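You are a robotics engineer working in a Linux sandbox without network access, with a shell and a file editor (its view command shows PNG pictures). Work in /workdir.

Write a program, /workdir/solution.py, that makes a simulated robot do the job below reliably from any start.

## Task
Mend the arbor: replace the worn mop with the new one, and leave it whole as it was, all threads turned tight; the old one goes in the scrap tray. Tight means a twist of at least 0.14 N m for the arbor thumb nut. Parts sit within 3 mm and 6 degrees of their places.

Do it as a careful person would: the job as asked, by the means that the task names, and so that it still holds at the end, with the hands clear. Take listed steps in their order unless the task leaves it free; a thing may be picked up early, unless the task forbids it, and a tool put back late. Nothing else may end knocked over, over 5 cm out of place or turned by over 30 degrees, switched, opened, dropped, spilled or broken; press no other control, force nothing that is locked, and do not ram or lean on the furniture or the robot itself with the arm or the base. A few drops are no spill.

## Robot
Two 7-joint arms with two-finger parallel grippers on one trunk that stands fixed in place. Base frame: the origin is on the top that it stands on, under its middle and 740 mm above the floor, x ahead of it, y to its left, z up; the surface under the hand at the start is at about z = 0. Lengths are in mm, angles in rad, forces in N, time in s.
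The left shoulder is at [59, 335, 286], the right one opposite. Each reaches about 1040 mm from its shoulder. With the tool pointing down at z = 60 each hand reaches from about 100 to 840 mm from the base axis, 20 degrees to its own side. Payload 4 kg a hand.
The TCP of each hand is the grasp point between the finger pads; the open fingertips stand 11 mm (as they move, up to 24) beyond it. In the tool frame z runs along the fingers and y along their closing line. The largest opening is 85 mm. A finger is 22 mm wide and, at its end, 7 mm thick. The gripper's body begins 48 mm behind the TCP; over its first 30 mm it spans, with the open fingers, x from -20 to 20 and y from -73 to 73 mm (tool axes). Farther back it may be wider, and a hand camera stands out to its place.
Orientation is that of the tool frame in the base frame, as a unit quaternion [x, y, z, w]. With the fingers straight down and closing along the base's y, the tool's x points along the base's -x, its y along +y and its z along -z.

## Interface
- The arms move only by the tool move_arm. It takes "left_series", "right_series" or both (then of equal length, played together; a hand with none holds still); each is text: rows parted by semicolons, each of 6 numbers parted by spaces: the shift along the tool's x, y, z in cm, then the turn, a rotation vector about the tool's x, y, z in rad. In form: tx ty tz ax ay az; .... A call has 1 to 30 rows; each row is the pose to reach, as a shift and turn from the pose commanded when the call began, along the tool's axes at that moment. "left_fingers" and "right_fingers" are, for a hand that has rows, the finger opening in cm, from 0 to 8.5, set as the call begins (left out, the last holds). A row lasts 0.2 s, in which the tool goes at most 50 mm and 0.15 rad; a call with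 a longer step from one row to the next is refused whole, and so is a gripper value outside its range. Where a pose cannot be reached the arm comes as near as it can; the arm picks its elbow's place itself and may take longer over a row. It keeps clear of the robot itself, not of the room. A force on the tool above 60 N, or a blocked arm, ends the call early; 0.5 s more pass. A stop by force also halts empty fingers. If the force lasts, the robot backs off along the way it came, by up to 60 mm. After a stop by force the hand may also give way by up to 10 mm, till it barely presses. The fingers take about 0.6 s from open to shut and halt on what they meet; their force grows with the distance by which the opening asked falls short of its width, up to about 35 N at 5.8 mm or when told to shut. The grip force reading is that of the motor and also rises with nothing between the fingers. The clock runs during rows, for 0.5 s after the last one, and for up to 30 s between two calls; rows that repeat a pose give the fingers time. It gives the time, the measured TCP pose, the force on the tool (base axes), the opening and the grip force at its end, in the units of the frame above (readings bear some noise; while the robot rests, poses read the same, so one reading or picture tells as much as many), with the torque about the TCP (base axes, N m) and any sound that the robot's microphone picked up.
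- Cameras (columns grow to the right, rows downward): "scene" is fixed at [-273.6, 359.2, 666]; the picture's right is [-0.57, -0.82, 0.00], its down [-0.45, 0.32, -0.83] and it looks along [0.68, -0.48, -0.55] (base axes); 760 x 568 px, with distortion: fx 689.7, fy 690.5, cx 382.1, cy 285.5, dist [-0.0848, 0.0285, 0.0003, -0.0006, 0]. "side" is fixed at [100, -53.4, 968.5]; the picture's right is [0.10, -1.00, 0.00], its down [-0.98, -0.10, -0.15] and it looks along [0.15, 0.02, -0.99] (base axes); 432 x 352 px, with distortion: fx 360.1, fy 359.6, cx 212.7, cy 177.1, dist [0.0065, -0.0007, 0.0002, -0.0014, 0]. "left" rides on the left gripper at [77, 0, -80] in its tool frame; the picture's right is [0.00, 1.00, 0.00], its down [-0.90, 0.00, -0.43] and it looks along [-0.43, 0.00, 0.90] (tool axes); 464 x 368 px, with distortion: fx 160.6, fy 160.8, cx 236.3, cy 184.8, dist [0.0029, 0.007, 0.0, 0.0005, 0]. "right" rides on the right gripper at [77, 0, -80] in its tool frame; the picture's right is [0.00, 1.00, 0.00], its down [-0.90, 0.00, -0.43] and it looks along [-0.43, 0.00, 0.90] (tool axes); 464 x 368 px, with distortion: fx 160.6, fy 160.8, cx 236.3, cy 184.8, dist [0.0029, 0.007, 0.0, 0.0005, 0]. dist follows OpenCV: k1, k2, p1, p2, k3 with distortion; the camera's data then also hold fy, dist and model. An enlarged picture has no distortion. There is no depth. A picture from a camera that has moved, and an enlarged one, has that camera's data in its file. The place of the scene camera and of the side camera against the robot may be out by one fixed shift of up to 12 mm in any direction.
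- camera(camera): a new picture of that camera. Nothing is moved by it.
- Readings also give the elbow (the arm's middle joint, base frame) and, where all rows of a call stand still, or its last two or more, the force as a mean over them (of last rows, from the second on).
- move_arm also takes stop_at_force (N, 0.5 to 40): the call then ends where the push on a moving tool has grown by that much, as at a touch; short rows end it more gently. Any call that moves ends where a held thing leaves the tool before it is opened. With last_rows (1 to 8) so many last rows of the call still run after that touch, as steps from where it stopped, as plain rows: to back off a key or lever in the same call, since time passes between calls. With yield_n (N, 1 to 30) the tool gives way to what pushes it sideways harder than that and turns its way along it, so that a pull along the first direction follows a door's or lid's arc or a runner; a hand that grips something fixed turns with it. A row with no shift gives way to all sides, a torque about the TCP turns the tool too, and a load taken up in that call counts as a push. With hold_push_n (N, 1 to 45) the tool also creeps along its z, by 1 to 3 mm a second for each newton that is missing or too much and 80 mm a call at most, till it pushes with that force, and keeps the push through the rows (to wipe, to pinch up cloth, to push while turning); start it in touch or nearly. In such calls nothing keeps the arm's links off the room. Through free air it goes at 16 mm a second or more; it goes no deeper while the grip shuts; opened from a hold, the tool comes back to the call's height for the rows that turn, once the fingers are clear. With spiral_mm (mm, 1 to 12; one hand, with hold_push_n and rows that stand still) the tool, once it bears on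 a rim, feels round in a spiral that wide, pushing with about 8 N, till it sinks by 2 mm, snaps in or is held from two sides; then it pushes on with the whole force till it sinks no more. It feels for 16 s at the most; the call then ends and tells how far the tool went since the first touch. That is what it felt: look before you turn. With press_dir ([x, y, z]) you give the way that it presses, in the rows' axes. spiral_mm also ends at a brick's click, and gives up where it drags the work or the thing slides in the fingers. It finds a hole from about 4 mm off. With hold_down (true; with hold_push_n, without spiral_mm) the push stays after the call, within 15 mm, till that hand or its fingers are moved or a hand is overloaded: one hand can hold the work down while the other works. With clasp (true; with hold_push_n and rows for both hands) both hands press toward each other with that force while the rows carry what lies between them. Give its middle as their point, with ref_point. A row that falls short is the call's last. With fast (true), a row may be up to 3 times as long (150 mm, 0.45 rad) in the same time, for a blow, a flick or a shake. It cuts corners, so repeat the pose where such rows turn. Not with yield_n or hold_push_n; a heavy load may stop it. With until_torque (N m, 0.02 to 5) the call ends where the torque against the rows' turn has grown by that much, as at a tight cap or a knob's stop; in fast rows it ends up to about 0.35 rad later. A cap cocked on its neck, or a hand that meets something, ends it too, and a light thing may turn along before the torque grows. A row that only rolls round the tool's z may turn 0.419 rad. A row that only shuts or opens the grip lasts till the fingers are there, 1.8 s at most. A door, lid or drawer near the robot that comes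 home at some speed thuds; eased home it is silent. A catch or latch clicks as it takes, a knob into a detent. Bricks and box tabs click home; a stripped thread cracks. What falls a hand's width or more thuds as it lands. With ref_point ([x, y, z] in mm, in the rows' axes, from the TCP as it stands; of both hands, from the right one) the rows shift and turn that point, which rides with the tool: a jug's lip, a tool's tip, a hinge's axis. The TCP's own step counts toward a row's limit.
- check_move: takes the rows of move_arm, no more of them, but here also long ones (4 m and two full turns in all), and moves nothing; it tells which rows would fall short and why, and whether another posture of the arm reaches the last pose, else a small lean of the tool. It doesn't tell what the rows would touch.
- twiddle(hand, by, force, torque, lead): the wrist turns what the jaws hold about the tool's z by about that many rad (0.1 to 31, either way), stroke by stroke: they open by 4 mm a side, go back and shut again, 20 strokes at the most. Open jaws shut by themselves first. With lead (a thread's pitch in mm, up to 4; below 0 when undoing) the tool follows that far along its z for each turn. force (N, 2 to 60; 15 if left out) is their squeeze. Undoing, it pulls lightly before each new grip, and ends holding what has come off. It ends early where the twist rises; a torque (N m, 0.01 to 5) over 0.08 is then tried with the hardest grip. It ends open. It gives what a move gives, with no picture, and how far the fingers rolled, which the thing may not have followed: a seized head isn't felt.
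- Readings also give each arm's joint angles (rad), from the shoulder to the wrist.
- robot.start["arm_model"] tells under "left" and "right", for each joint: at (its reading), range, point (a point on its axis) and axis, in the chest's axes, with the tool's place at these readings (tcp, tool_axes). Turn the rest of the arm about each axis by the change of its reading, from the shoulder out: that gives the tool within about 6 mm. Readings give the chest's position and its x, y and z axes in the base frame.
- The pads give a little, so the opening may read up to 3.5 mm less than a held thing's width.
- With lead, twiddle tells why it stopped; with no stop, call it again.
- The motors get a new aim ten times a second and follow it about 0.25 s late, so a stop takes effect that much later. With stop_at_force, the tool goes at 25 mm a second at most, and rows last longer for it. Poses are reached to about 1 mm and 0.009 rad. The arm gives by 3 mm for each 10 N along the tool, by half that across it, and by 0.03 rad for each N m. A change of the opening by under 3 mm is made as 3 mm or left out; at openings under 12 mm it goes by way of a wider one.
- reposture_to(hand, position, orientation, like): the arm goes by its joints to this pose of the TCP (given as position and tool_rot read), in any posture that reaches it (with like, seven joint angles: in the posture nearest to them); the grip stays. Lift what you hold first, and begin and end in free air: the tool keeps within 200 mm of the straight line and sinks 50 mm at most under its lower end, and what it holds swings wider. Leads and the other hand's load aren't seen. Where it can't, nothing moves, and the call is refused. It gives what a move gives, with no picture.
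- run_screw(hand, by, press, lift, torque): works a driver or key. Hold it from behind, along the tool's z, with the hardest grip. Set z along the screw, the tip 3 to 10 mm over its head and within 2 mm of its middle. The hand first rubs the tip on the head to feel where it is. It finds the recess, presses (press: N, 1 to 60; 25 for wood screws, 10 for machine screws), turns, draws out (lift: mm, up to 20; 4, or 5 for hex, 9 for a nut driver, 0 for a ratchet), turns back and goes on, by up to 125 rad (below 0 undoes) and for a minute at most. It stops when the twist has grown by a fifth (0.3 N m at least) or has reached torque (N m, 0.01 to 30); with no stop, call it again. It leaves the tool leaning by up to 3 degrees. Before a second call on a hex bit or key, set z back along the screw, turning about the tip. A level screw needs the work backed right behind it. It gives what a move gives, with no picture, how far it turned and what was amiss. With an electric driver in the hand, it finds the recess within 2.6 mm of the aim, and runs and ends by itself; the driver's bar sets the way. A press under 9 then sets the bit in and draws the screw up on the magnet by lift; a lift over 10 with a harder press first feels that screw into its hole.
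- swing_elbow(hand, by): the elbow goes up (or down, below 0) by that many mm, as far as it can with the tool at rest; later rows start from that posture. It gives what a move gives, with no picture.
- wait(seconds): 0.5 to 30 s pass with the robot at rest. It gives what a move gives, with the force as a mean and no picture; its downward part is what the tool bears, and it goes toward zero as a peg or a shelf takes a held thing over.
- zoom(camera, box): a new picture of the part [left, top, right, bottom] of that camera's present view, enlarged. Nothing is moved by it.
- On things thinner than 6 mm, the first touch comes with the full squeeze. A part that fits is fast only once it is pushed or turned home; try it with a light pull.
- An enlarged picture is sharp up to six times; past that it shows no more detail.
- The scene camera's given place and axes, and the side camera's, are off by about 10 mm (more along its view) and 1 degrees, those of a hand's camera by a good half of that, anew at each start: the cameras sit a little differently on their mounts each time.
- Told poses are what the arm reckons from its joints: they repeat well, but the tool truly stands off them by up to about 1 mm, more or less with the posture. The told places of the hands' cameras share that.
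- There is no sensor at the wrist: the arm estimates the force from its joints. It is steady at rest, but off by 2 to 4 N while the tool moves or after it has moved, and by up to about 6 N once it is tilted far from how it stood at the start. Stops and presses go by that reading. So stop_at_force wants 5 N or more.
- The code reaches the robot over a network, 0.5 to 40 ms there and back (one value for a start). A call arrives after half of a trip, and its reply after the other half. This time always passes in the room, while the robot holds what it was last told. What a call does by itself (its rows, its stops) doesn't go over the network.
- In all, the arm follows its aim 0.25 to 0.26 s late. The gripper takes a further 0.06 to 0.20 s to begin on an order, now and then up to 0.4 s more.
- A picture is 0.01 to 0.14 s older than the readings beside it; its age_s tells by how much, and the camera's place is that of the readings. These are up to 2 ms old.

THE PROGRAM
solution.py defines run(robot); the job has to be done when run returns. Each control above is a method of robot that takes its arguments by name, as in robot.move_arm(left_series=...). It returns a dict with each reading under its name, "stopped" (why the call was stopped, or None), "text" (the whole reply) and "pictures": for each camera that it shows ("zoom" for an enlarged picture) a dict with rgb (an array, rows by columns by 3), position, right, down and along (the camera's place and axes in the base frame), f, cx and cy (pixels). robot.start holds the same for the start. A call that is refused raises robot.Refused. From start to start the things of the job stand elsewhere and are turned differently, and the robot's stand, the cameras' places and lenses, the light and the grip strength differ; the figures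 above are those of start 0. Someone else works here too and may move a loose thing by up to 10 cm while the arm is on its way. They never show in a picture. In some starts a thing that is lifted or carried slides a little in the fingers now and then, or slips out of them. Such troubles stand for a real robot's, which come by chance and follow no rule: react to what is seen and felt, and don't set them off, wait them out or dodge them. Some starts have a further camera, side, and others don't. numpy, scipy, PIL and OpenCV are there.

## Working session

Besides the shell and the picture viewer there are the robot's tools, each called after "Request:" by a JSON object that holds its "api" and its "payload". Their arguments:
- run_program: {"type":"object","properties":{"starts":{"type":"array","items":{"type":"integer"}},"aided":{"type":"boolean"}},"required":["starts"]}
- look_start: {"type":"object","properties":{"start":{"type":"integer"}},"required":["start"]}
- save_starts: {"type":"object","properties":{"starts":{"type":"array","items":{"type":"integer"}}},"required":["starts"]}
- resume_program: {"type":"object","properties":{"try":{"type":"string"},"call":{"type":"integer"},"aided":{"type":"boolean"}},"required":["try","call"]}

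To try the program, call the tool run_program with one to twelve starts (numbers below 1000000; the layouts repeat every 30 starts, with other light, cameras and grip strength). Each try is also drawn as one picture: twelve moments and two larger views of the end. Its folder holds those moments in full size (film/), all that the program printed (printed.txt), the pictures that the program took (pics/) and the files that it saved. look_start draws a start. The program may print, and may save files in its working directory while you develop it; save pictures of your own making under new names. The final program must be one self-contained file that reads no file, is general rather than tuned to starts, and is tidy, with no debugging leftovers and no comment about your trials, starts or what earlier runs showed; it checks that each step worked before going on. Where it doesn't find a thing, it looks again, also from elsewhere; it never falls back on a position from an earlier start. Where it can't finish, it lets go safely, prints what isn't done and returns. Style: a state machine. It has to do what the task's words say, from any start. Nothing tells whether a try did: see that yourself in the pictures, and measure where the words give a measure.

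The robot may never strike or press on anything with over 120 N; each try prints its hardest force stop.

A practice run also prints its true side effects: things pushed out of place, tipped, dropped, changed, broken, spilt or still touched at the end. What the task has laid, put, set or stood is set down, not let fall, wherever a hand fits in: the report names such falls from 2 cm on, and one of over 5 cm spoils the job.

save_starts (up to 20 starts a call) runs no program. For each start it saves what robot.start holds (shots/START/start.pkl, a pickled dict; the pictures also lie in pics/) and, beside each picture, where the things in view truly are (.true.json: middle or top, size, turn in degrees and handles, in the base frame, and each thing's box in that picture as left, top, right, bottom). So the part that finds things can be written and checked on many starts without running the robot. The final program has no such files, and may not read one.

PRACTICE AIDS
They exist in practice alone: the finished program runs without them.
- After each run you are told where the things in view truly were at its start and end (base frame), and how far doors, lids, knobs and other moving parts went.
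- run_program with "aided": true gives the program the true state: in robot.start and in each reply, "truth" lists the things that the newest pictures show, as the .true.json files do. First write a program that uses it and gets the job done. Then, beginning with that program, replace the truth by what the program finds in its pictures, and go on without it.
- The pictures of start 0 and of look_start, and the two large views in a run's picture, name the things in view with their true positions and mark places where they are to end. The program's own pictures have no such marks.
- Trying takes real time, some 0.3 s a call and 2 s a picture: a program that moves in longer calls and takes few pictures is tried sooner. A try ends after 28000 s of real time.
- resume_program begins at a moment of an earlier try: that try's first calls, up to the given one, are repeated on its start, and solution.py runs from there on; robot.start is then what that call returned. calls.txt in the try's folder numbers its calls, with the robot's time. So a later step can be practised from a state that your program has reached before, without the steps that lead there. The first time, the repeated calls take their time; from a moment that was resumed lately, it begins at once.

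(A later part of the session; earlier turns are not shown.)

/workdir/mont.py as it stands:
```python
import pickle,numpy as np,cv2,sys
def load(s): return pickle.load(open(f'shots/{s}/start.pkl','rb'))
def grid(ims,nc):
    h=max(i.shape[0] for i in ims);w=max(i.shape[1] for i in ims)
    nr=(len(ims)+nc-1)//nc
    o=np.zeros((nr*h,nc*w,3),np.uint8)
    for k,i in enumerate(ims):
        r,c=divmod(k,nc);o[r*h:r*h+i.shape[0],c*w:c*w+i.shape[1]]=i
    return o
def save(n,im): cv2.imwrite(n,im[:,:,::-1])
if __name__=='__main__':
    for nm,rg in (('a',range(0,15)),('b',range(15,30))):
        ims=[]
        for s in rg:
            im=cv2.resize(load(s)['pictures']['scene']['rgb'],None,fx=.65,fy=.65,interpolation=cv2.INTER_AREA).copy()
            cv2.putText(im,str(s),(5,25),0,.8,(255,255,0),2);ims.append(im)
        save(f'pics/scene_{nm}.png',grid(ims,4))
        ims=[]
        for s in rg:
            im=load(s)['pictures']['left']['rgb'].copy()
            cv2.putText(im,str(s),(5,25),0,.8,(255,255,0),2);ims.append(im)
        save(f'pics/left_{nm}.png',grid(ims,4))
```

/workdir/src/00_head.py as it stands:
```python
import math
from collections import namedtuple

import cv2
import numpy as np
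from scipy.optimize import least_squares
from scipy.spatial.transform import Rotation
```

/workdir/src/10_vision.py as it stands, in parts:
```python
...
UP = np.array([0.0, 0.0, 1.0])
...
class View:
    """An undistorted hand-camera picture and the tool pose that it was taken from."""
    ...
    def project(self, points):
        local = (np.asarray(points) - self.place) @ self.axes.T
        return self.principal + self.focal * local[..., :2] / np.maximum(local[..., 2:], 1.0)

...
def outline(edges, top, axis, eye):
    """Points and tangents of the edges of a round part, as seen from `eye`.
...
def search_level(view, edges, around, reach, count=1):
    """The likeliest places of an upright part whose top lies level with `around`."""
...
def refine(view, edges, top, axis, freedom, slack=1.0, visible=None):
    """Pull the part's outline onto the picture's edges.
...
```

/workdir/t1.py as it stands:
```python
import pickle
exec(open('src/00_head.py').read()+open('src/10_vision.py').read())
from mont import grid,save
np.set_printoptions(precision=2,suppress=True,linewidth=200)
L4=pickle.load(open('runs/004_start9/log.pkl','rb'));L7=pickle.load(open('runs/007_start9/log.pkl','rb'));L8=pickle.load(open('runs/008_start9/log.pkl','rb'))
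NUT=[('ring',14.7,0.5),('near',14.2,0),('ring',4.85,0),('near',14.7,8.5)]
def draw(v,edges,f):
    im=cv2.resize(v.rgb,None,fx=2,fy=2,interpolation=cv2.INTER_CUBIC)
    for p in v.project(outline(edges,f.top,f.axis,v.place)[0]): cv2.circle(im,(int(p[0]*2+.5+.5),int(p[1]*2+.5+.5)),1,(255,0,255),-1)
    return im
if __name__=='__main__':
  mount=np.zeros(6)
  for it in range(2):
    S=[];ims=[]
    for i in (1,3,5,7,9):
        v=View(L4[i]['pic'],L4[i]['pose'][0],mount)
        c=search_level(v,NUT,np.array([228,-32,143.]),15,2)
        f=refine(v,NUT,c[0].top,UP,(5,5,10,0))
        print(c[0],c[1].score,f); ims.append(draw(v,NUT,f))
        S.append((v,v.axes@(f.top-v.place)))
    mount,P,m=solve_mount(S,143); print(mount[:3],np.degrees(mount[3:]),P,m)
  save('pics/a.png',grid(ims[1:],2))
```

View /workdir/pics/a.png

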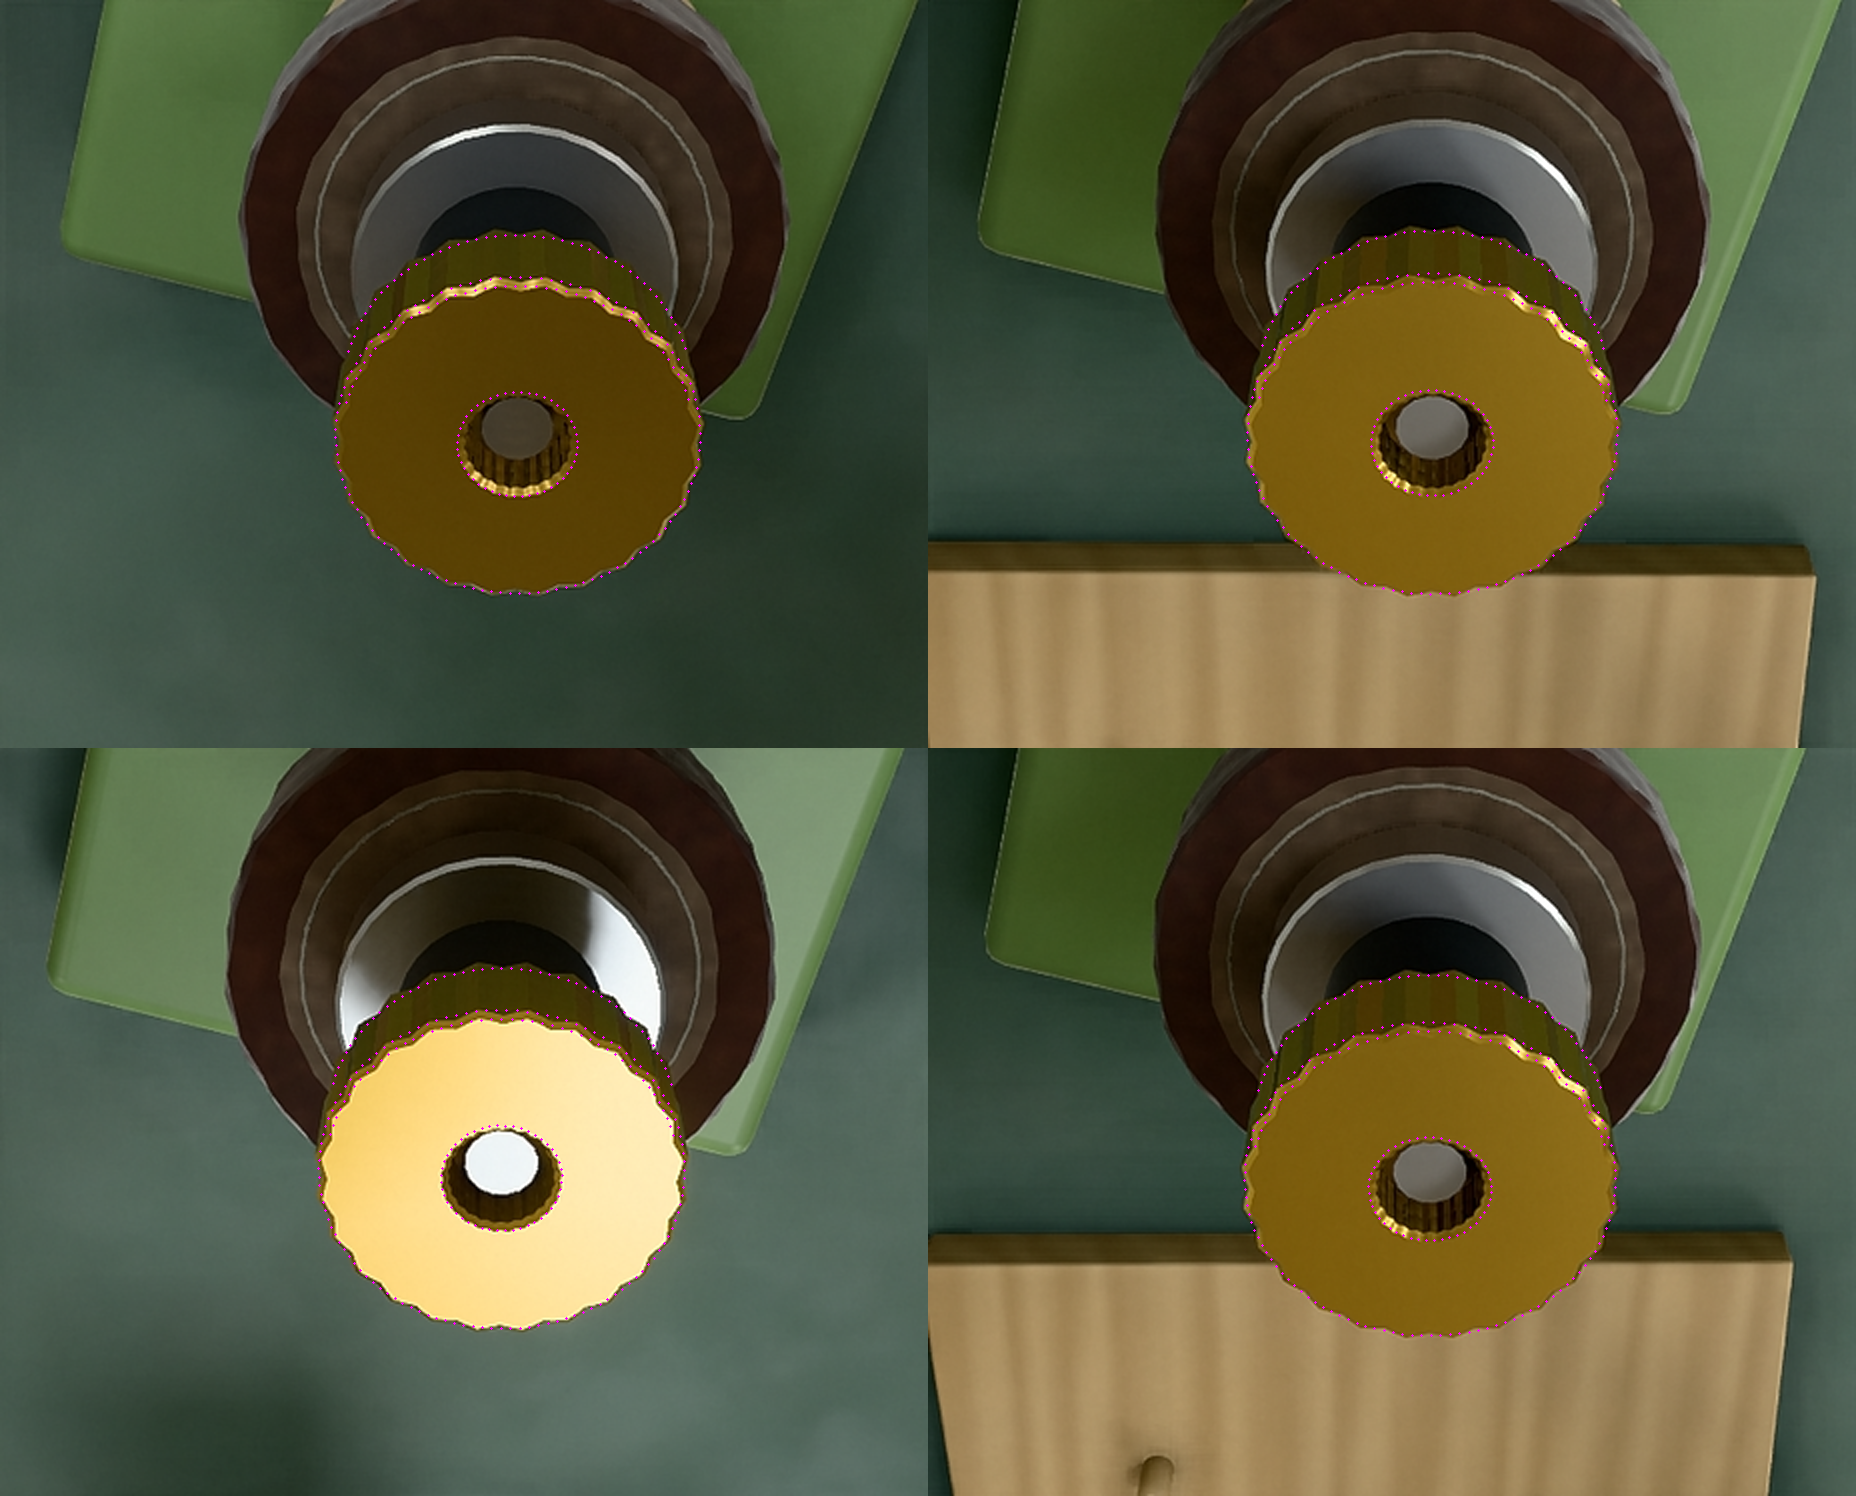

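```bash
cd /workdir; cat > t2.py <<'E'
exec(open('t1.py').read().split("if __name__")[0])
from scipy.signal import find_peaks
mount=np.r_[-1.2,-1.04,-0.9,np.radians([0.86,1.12,0])]
def resp(v,edge,f):
    pts,tg=outline([edge],f.top,f.axis,v.place); px=v.project(pts); al=v.project(pts+.05*tg)-px; n=al[:,::-1]*[1,-1]/np.hypot(*al.T)[:,None]
    im=cv2.GaussianBlur(np.log(v.rgb.astype(np.float32)+12),(0,0),.6)
    g=lambda p:cv2.remap(im,p[None].astype(np.float32),None,cv2.INTER_LINEAR)[0]
    return np.linalg.norm(g(px+.5*n)-g(px-.5*n),axis=1).mean()
def prof(v,f,R,H):
    for kind in('near','far'):
        rs=np.arange(2,R+2,.05); y=np.array([resp(v,(kind,r,0),f) for r in rs]); pk=find_peaks(y,prominence=.015)[0]
        print('   ',kind,[(round(rs[i],2),round(float(y[i]),2)) for i in pk])
    ds=np.arange(0,H+4,.1); y=np.array([resp(v,('near',R,d),f) for d in ds]); pk=find_peaks(y,prominence=.015)[0]
    print('    depth',[(round(ds[i],2),round(float(y[i]),2)) for i in pk])
np.set_printoptions(legacy='1.25')
FL=[('ring',16,.5),('near',15.5,0),('ring',5.3,0)]
CO=[('ring',10,.5),('near',9.5,0),('ring',5.3,0),('near',10,16)]
MOP=[('ring',10.5,0),('ring',5,0),('far',27.5,0)]
SP=[('ring',3,0),('sides',4,(1.5,10))]
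ims=[]
for nm,l,E,P,R,H in (('nut',L7[3],NUT,(350,40,14),14.7,14),('nuth',L7[0],NUT,(228,-32,188),14.7,14),('col',L7[9],CO,(351,-41,16),10,16),('colh',L7[7],CO,(228,-32,178),10,16),('fl',L7[15],FL,(364,-116,8),16,8),('flh',L7[13],FL,(228,-32,173),16,8),
     ('worn',L7[16],MOP,(228,-32,104),28,14),('wornh',L7[19],MOP,(228,-32,182.5),28,14),('new',L8[6],MOP,(228,-32,104),28,14),('newh',L8[4],MOP,(227,-32,159),28,14),('sp',L7[22],SP,(228,-32,140),4,40),('sp',L8[6],SP,(228,-32,140),4,30)):
    v=View(l['pic'],l['pose'][0],mount); c=search_level(v,E,np.array(P,float),8,2); f=refine(v,E,c[0].top,UP,(5,5,0,0)); f2=refine(v,E,c[0].top,UP,(5,5,10,0))
    print(nm,l['pose'][0],c[0].top,round(c[0].score,2),round(c[1].score,2),f.top,f.score,f2.top); prof(v,f,R,H); ims.append(cv2.resize(draw(v,E,f),None,fx=.5,fy=.5,interpolation=cv2.INTER_AREA))
save('pics/a.png',grid(ims,4))
E
python3 t2.py
```

```text
nut [350.5  40.2  60.3] [349.7  40.3  14. ] 0.79 0.42 [349.91  40.37  14.  ] 0.7559264602992193 [349.62  40.37  14.54]
    near [(3.25, 0.2), (4.55, 0.77), (14.1, 0.25), (14.75, 0.48)]
    far [(4.1, 1.1), (4.9, 0.33), (14.45, 0.44)]
    depth [(8.8, 0.29)]
nuth [228.3 -31.8 200.3] [228.3 -31.4 188. ] 0.65 0.3 [228.48 -31.54 188.  ] 0.6008890190543854 [229.76 -31.53 186.28]
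    near [(2.1, 0.07), (3.2, 0.17), (4.0, 0.16), (4.25, 0.15), (4.45, 0.15), (4.7, 0.32), (13.95, 0.48), (14.8, 0.41), (15.75, 0.1)]
    far [(3.0, 0.09), (3.8, 0.51), (4.7, 0.41), (13.95, 0.42), (14.95, 0.04), (15.6, 0.04)]
    depth [(0.3, 0.41), (8.8, 0.35), (13.3, 0.14), (16.3, 0.09), (17.0, 0.08)]
col [349.4 -39.7  60.8] [351.6 -40.1  16. ] 0.79 0.36 [351.94 -40.19  16.  ] 0.6713668731907051 [354.02 -40.21  12.31]
    near [(4.95, 0.55), (9.4, 0.28), (10.2, 0.47)]
    far [(3.9, 0.63), (4.75, 0.25), (9.25, 0.52)]
    depth [(0.4, 0.52), (4.1, 0.07), (15.4, 0.78)]
colh [228.5 -31.9 190.2] [229.5 -31.4 178. ] 0.52 0.28 [229.76 -31.72 178.  ] 0.4697524907370772 [232.79 -31.67 173.87]
    near [(4.8, 0.29), (5.15, 0.14), (9.4, 0.53), (10.3, 0.36)]
    far [(3.7, 0.24), (4.6, 0.25), (8.95, 1.0), (10.0, 0.06)]
    depth [(0.4, 0.38), (15.2, 0.81), (16.8, 0.27), (18.4, 0.22)]
fl [ 364.3 -114.8   59.9] [ 364.9 -115.1    8. ] 0.73 0.3 [ 365.36 -114.94    8.  ] 0.5347452386419601 [ 367.5  -115.09    3.79]
    near [(4.9, 0.95), (15.25, 0.32), (16.0, 0.71)]
    far [(3.9, 0.88), (4.8, 0.25), (14.95, 0.46)]
    depth [(8.5, 0.08)]
flh [227.7 -31.9 191.1] [227.7 -32.3 173. ] 0.53 0.21 [227.9  -32.41 173.  ] 0.49255873133603456 [231.32 -31.61 168.02]
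    near [(3.4, 0.11), (4.1, 0.2), (4.65, 0.28), (15.65, 0.51), (16.35, 0.36), (17.55, 0.12)]
    far [(3.55, 0.27), (3.85, 0.27), (4.65, 0.22), (5.25, 0.13), (14.2, 0.16), (14.55, 0.15), (15.5, 0.17), (17.15, 0.04)]
    depth [(3.9, 0.1), (7.6, 0.24)]
worn [228.2 -32.2 184.5] [228.6 -32.  104. ] 0.3 0.17 [227.94 -31.79 104.  ] 0.42192578529921027 [232.93 -31.78  96.34]
    near [(3.5, 0.44), (3.75, 0.37), (8.4, 0.27), (8.7, 0.37), (13.45, 0.24), (13.85, 0.34), (18.35, 0.23), (18.8, 0.34), (20.6, 0.36), (26.55, 0.34), (29.8, 0.13)]
    far [(4.6, 0.24), (5.2, 0.15), (5.85, 0.26), (10.1, 0.17), (15.3, 0.26), (20.15, 0.28), (20.6, 0.2), (22.3, 0.36), (24.9, 0.04), (27.3, 0.46), (29.25, 0.07)]
    depth [(6.4, 0.16), (10.2, 0.09), (17.6, 0.72)]
wornh [228.4 -31.7 190.2] [228.  -31.4 182.5] 0.39 0.23 [227.69 -31.67 182.5 ] 0.4253251747913954 [234.95 -31.34 176.2 ]
    near [(2.7, 0.75), (8.15, 0.21), (12.65, 0.2), (13.1, 0.29), (17.5, 0.19), (17.9, 0.26), (18.65, 0.14), (19.9, 0.27), (20.85, 0.11), (25.9, 0.3), (26.8, 0.17), (27.4, 0.14), (27.75, 0.11), (28.9, 0.2), (29.15, 0.21)]
    far [(2.95, 0.07), (4.25, 0.13), (5.05, 0.17), (5.65, 0.28), (6.15, 0.18), (10.75, 0.14), (14.9, 0.13), (15.65, 0.26), (20.45, 0.25), (22.3, 0.25), (27.25, 0.88), (29.2, 0.08)]
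    depth [(2.3, 0.09), (7.4, 0.14), (12.9, 0.05)]
new [226.9 -32.  200.5] [227.7 -31.4 104. ] 0.44 0.12 [227.32 -31.55 104.  ] 0.5330950567616691 [231.45 -31.4   96.81]
    near [(3.65, 0.39), (4.15, 0.31), (9.1, 0.6), (13.75, 0.27), (14.15, 0.35), (18.65, 0.25), (19.05, 0.35), (20.95, 0.04), (26.05, 0.05), (27.45, 0.16), (28.4, 0.11), (28.95, 0.12)]
    far [(4.05, 0.21), (4.25, 0.21), (4.5, 0.28), (5.45, 0.29), (6.2, 0.12), (6.5, 0.08), (6.8, 0.08), (8.0, 0.05), (10.35, 0.37), (15.05, 0.3), (15.45, 0.27), (18.0, 0.06), (19.95, 0.31), (20.35, 0.27), (22.0, 0.04), (25.15, 0.06), (27.35, 0.76)]
    depth [(5.3, 0.22)]
newh [227.9 -31.3 167.6] [226.1 -31.1 159. ] 0.41 0.17 [225.73 -31.26 159.  ] 0.4204140812728764 [233.3  -30.97 151.94]
    near [(2.85, 0.61), (8.1, 0.43), (12.55, 0.21), (13.05, 0.29), (17.3, 0.17), (17.75, 0.24), (24.95, 0.07), (25.9, 0.11), (26.75, 0.17), (28.55, 0.29), (29.7, 0.12)]
    far [(4.2, 0.15), (4.45, 0.19), (4.65, 0.19), (4.9, 0.26), (5.5, 0.36), (5.95, 0.34), (10.25, 0.33), (11.05, 0.35), (15.3, 0.36), (15.8, 0.27), (20.0, 0.4), (20.5, 0.27), (22.15, 0.06), (26.75, 0.29)]
    depth [(3.0, 0.14), (5.1, 0.19), (6.9, 0.33)]
sp [227.5 -32.4 185.2] [228.9 -31.7 140. ] 0.76 0.46 [228.85 -31.4  140.  ] 0.7745192415622782 [229.9  -31.35 138.27]
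    near [(2.9, 0.2), (3.5, 0.15), (4.3, 0.15), (5.65, 0.07)]
    far [(2.95, 0.29)]
    depth [(2.8, 0.14), (5.3, 0.17), (6.6, 0.13), (7.8, 0.18), (9.1, 0.11), (10.3, 0.15), (11.5, 0.11), (12.7, 0.14), (14.1, 0.1), (15.3, 0.12), (19.2, 0.84), (34.1, 0.1)]
sp [226.9 -32.  200.5] [228.6 -31.7 140. ] 0.73 0.41 [228.81 -31.52 140.  ] 0.7442648875522092 [230.27 -31.49 137.39]
    near [(2.9, 0.26), (3.5, 0.17), (5.5, 0.08)]
    far [(2.95, 0.66), (4.85, 0.34), (5.75, 0.1)]
    depth [(0.7, 0.15), (2.8, 0.14), (4.2, 0.14), (5.4, 0.14), (6.6, 0.13), (7.8, 0.16), (9.2, 0.13), (10.3, 0.16), (12.8, 0.15), (14.1, 0.14), (16.8, 0.16), (19.2, 0.9), (27.1, 0.09), (29.3, 0.08)]
```

View /workdir/pics/a.png

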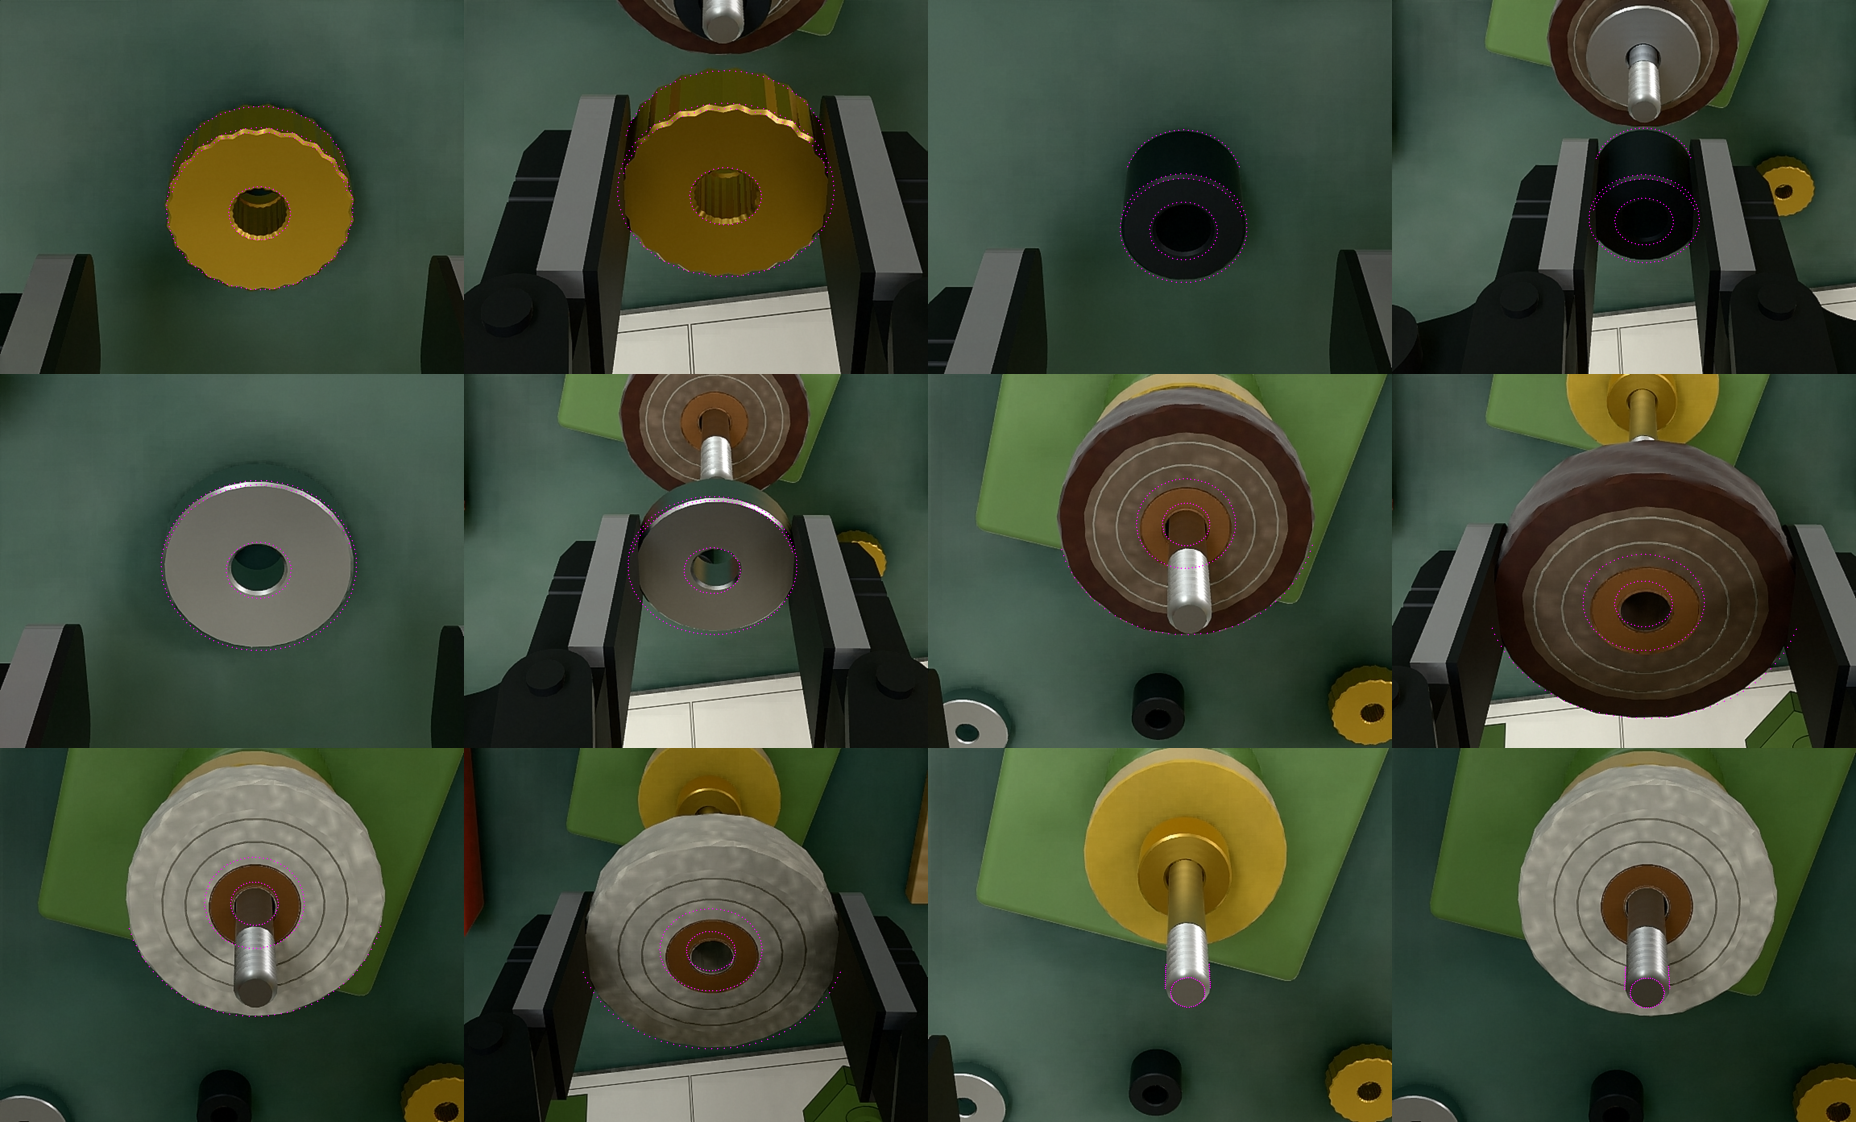

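```bash
cd /workdir; python3 - <<'E'
s=open('t2.py').read()
a=s.index('FL=['); b=s.index('ims=[]')
s=s[:a]+'''NUT=[('ring',14.65,0.5),('near',14.1,0),('ring',4.7,0),('near',14.65,8.8)]
FL=[('ring',15.65,.6),('near',15.1,0),('ring',4.85,0),('far',4.3,.6)]
CO=[('ring',9.85,.6),('near',9.3,0),('ring',4.85,0),('far',4.3,.6),('near',9.85,15.5)]
MOP=[('ring',9.7,0),('ring',4.6,0),('ring',14.6,0),('ring',19.5,0),('far',27,0.5)]
SP=[('ring',2.95,0),('sides',4,(1.5,10)),('near',4,19.2)]
'''+s[b:]
open('t2.py','w').write(s)
E
python3 t2.py | cut -c1-330
```

```text
nut [350.5  40.2  60.3] [349.7  40.3  14. ] 0.8 0.42 [349.86  40.39  14.  ] 0.7360142084349036 [349.48  40.38  14.75]
    near [(3.2, 0.2), (4.55, 0.75), (14.0, 0.25), (14.65, 0.47)]
    far [(4.15, 1.1), (4.9, 0.32), (14.45, 0.43)]
    depth [(8.6, 0.29)]
nuth [228.3 -31.8 200.3] [228.3 -31.4 188. ] 0.66 0.29 [228.5  -31.53 188.  ] 0.6293520846231835 [229.62 -31.51 186.42]
    near [(2.1, 0.07), (3.25, 0.17), (4.0, 0.16), (4.45, 0.15), (4.7, 0.32), (14.0, 0.48), (14.8, 0.41), (15.75, 0.1)]
    far [(3.0, 0.08), (3.8, 0.51), (4.65, 0.41), (13.95, 0.42), (14.95, 0.04), (15.65, 0.04), (16.4, 0.04)]
    depth [(0.3, 0.42), (8.9, 0.36), (13.3, 0.14), (16.3, 0.09), (17.0, 0.08)]
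col [349.4 -39.7  60.8] [351.6 -40.1  16. ] 0.85 0.31 [351.81 -40.2   16.  ] 0.9166207719381317 [352.02 -40.2   15.64]
    near [(3.25, 0.04), (4.85, 0.52), (9.3, 0.28), (10.05, 0.5)]
    far [(4.0, 0.68), (4.8, 0.28), (9.45, 0.53)]
    depth [(0.1, 0.51), (15.1, 0.78)]
colh [228.5 -31.9 190.2] [229.5 -31.7 178. ] 0.62 0.23 [229.63 -31.7  178.  ] 0.677055560713486 [230.8  -31.66 176.48]
    near [(4.65, 0.3), (5.05, 0.14), (9.25, 0.52), (10.15, 0.37)]
    far [(3.8, 0.24), (4.7, 0.25), (7.05, 0.04), (9.05, 1.07), (10.0, 0.07)]
    depth [(0.2, 0.38), (14.9, 0.8), (16.6, 0.26), (18.2, 0.22), (18.7, 0.19)]
fl [ 364.3 -114.8   59.9] [ 364.9 -115.1    8. ] 0.84 0.33 [ 365.13 -115.09    8.  ] 0.8902348166315284 [ 365.49 -115.09    7.34]
    near [(3.75, 0.07), (4.75, 1.09), (15.05, 0.35), (15.8, 0.9)]
    far [(4.15, 1.12), (4.95, 0.31), (15.2, 0.66)]
    depth [(8.0, 0.07)]
flh [227.7 -31.9 191.1] [227.7 -32.  173. ] 0.6 0.22 [227.69 -31.72 173.  ] 0.7295480277734941 [228.9  -31.66 171.28]
    near [(2.85, 0.1), (4.8, 0.56), (15.0, 0.98), (15.85, 0.75)]
    far [(3.8, 0.56), (4.7, 0.51), (14.95, 0.35), (16.65, 0.04)]
    depth [(6.5, 0.36), (10.6, 0.08)]
worn [228.2 -32.2 184.5] [228.9 -32.  104. ] 0.51 0.18 [228.96 -31.85 104.  ] 0.678912320281296 [229.47 -31.86 103.03]
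    near [(3.95, 0.2), (4.4, 0.75), (4.85, 0.26), (5.15, 0.13), (9.35, 0.44), (9.7, 0.5), (14.4, 0.46), (14.85, 0.48), (19.3, 0.44), (19.75, 0.43), (21.55, 0.61), (26.75, 0.34), (27.5, 0.33)]
    far [(4.85, 0.3), (5.15, 0.27), (6.15, 0.07), (7.15, 0.05), (9.4, 0.18), (9.85, 0.25), (14.45, 0.34), (14.9, 0.35), (19.35, 0.36), (19.8, 0.39), (21.55, 0.53), (23.75, 0.05), (25.0, 0.05), (26.5, 0.55), (28.95, 0.06)]
    depth [(10.0, 0.18)]
wornh [228.4 -31.7 190.2] [229.2 -31.4 182.5] 0.59 0.23 [229.3 -31.4 182.5] 0.7735637133784927 [230.38 -31.38 181.24]
    near [(2.8, 0.05), (4.3, 1.21), (9.45, 0.34), (9.65, 0.3), (14.2, 0.32), (14.55, 0.36), (19.05, 0.31), (19.35, 0.37), (19.6, 0.32), (21.35, 0.39), (26.55, 0.19), (27.5, 0.26), (28.1, 0.17), (29.65, 0.29)]
    far [(3.05, 0.08), (4.2, 0.52), (4.55, 0.38), (4.85, 0.34), (9.35, 0.21), (9.8, 0.21), (14.2, 0.34), (14.65, 0.34), (18.85, 0.22), (19.25, 0.35), (19.6, 0.23), (21.1, 0.33), (25.7, 0.75), (27.95, 0.09), (29.45, 0.05)]
    depth [(4.9, 0.11), (7.1, 0.13), (10.7, 0.2), (12.5, 0.08)]
new [226.9 -32.  200.5] [228.  -31.4 104. ] 0.53 0.13 [228.11 -31.49 104.  ] 0.7102281606455596 [227.99 -31.5  104.2 ]
    near [(4.35, 0.65), (4.7, 0.24), (5.1, 0.35), (9.25, 0.28), (9.8, 0.94), (14.45, 0.47), (14.9, 0.43), (19.4, 0.43), (19.8, 0.42), (21.6, 0.04), (26.75, 0.06), (27.7, 0.18), (28.9, 0.1), (29.55, 0.12)]
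    far [(4.0, 0.14), (4.45, 0.25), (4.65, 0.35), (6.2, 0.06), (6.5, 0.06), (6.9, 0.06), (7.35, 0.05), (9.25, 0.2), (9.8, 0.64), (14.45, 0.36), (14.85, 0.38), (17.25, 0.05), (19.3, 0.37), (19.75, 0.39), (21.5, 0.05), (24.35, 0.06), (26.7, 0.65)]
    depth [(10.1, 0.3)]
newh [227.9 -31.3 167.6] [227.  -31.1 159. ] 0.54 0.15 [227.25 -31.03 159.  ] 0.8067387282953815 [229.15 -31.06 156.64]
    near [(4.2, 0.91), (5.0, 0.32), (9.0, 0.3), (9.55, 0.73), (14.1, 0.42), (14.55, 0.38), (19.15, 0.36), (21.1, 0.05), (26.3, 0.17), (27.05, 0.19), (27.6, 0.13), (29.15, 0.3)]
    far [(2.6, 0.07), (4.15, 0.49), (4.55, 0.68), (5.05, 0.27), (9.0, 0.28), (9.65, 0.71), (14.05, 0.35), (14.4, 0.38), (18.6, 0.29), (19.05, 0.41), (20.9, 0.07), (25.55, 0.25), (28.2, 0.1), (29.5, 0.18)]
    depth [(8.7, 0.27), (10.3, 0.39)]
sp [227.5 -32.4 185.2] [228.9 -31.7 140. ] 0.79 0.35 [228.85 -31.38 140.  ] 0.8308400133135511 [229.15 -31.37 139.48]
    near [(2.9, 0.21), (3.5, 0.15), (4.3, 0.16), (5.65, 0.07)]
    far [(2.95, 0.3), (3.25, 0.24)]
    depth [(2.8, 0.14), (5.3, 0.18), (6.6, 0.13), (7.8, 0.18), (9.2, 0.11), (10.4, 0.15), (12.9, 0.14), (14.1, 0.1), (15.3, 0.12), (19.2, 0.83), (34.4, 0.1)]
sp [226.9 -32.  200.5] [228.6 -31.7 140. ] 0.77 0.34 [228.78 -31.5  140.  ] 0.7881612730298174 [228.91 -31.5  139.74]
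    near [(2.9, 0.26), (3.45, 0.17), (4.45, 0.15), (5.5, 0.08)]
    far [(2.95, 0.67), (4.85, 0.34), (5.75, 0.1)]
    depth [(0.6, 0.15), (2.8, 0.14), (4.1, 0.13), (5.4, 0.14), (6.5, 0.13), (7.8, 0.16), (9.2, 0.12), (10.2, 0.16), (11.5, 0.13), (12.7, 0.16), (14.1, 0.14), (16.8, 0.16), (19.1, 0.88), (27.1, 0.09)]
```

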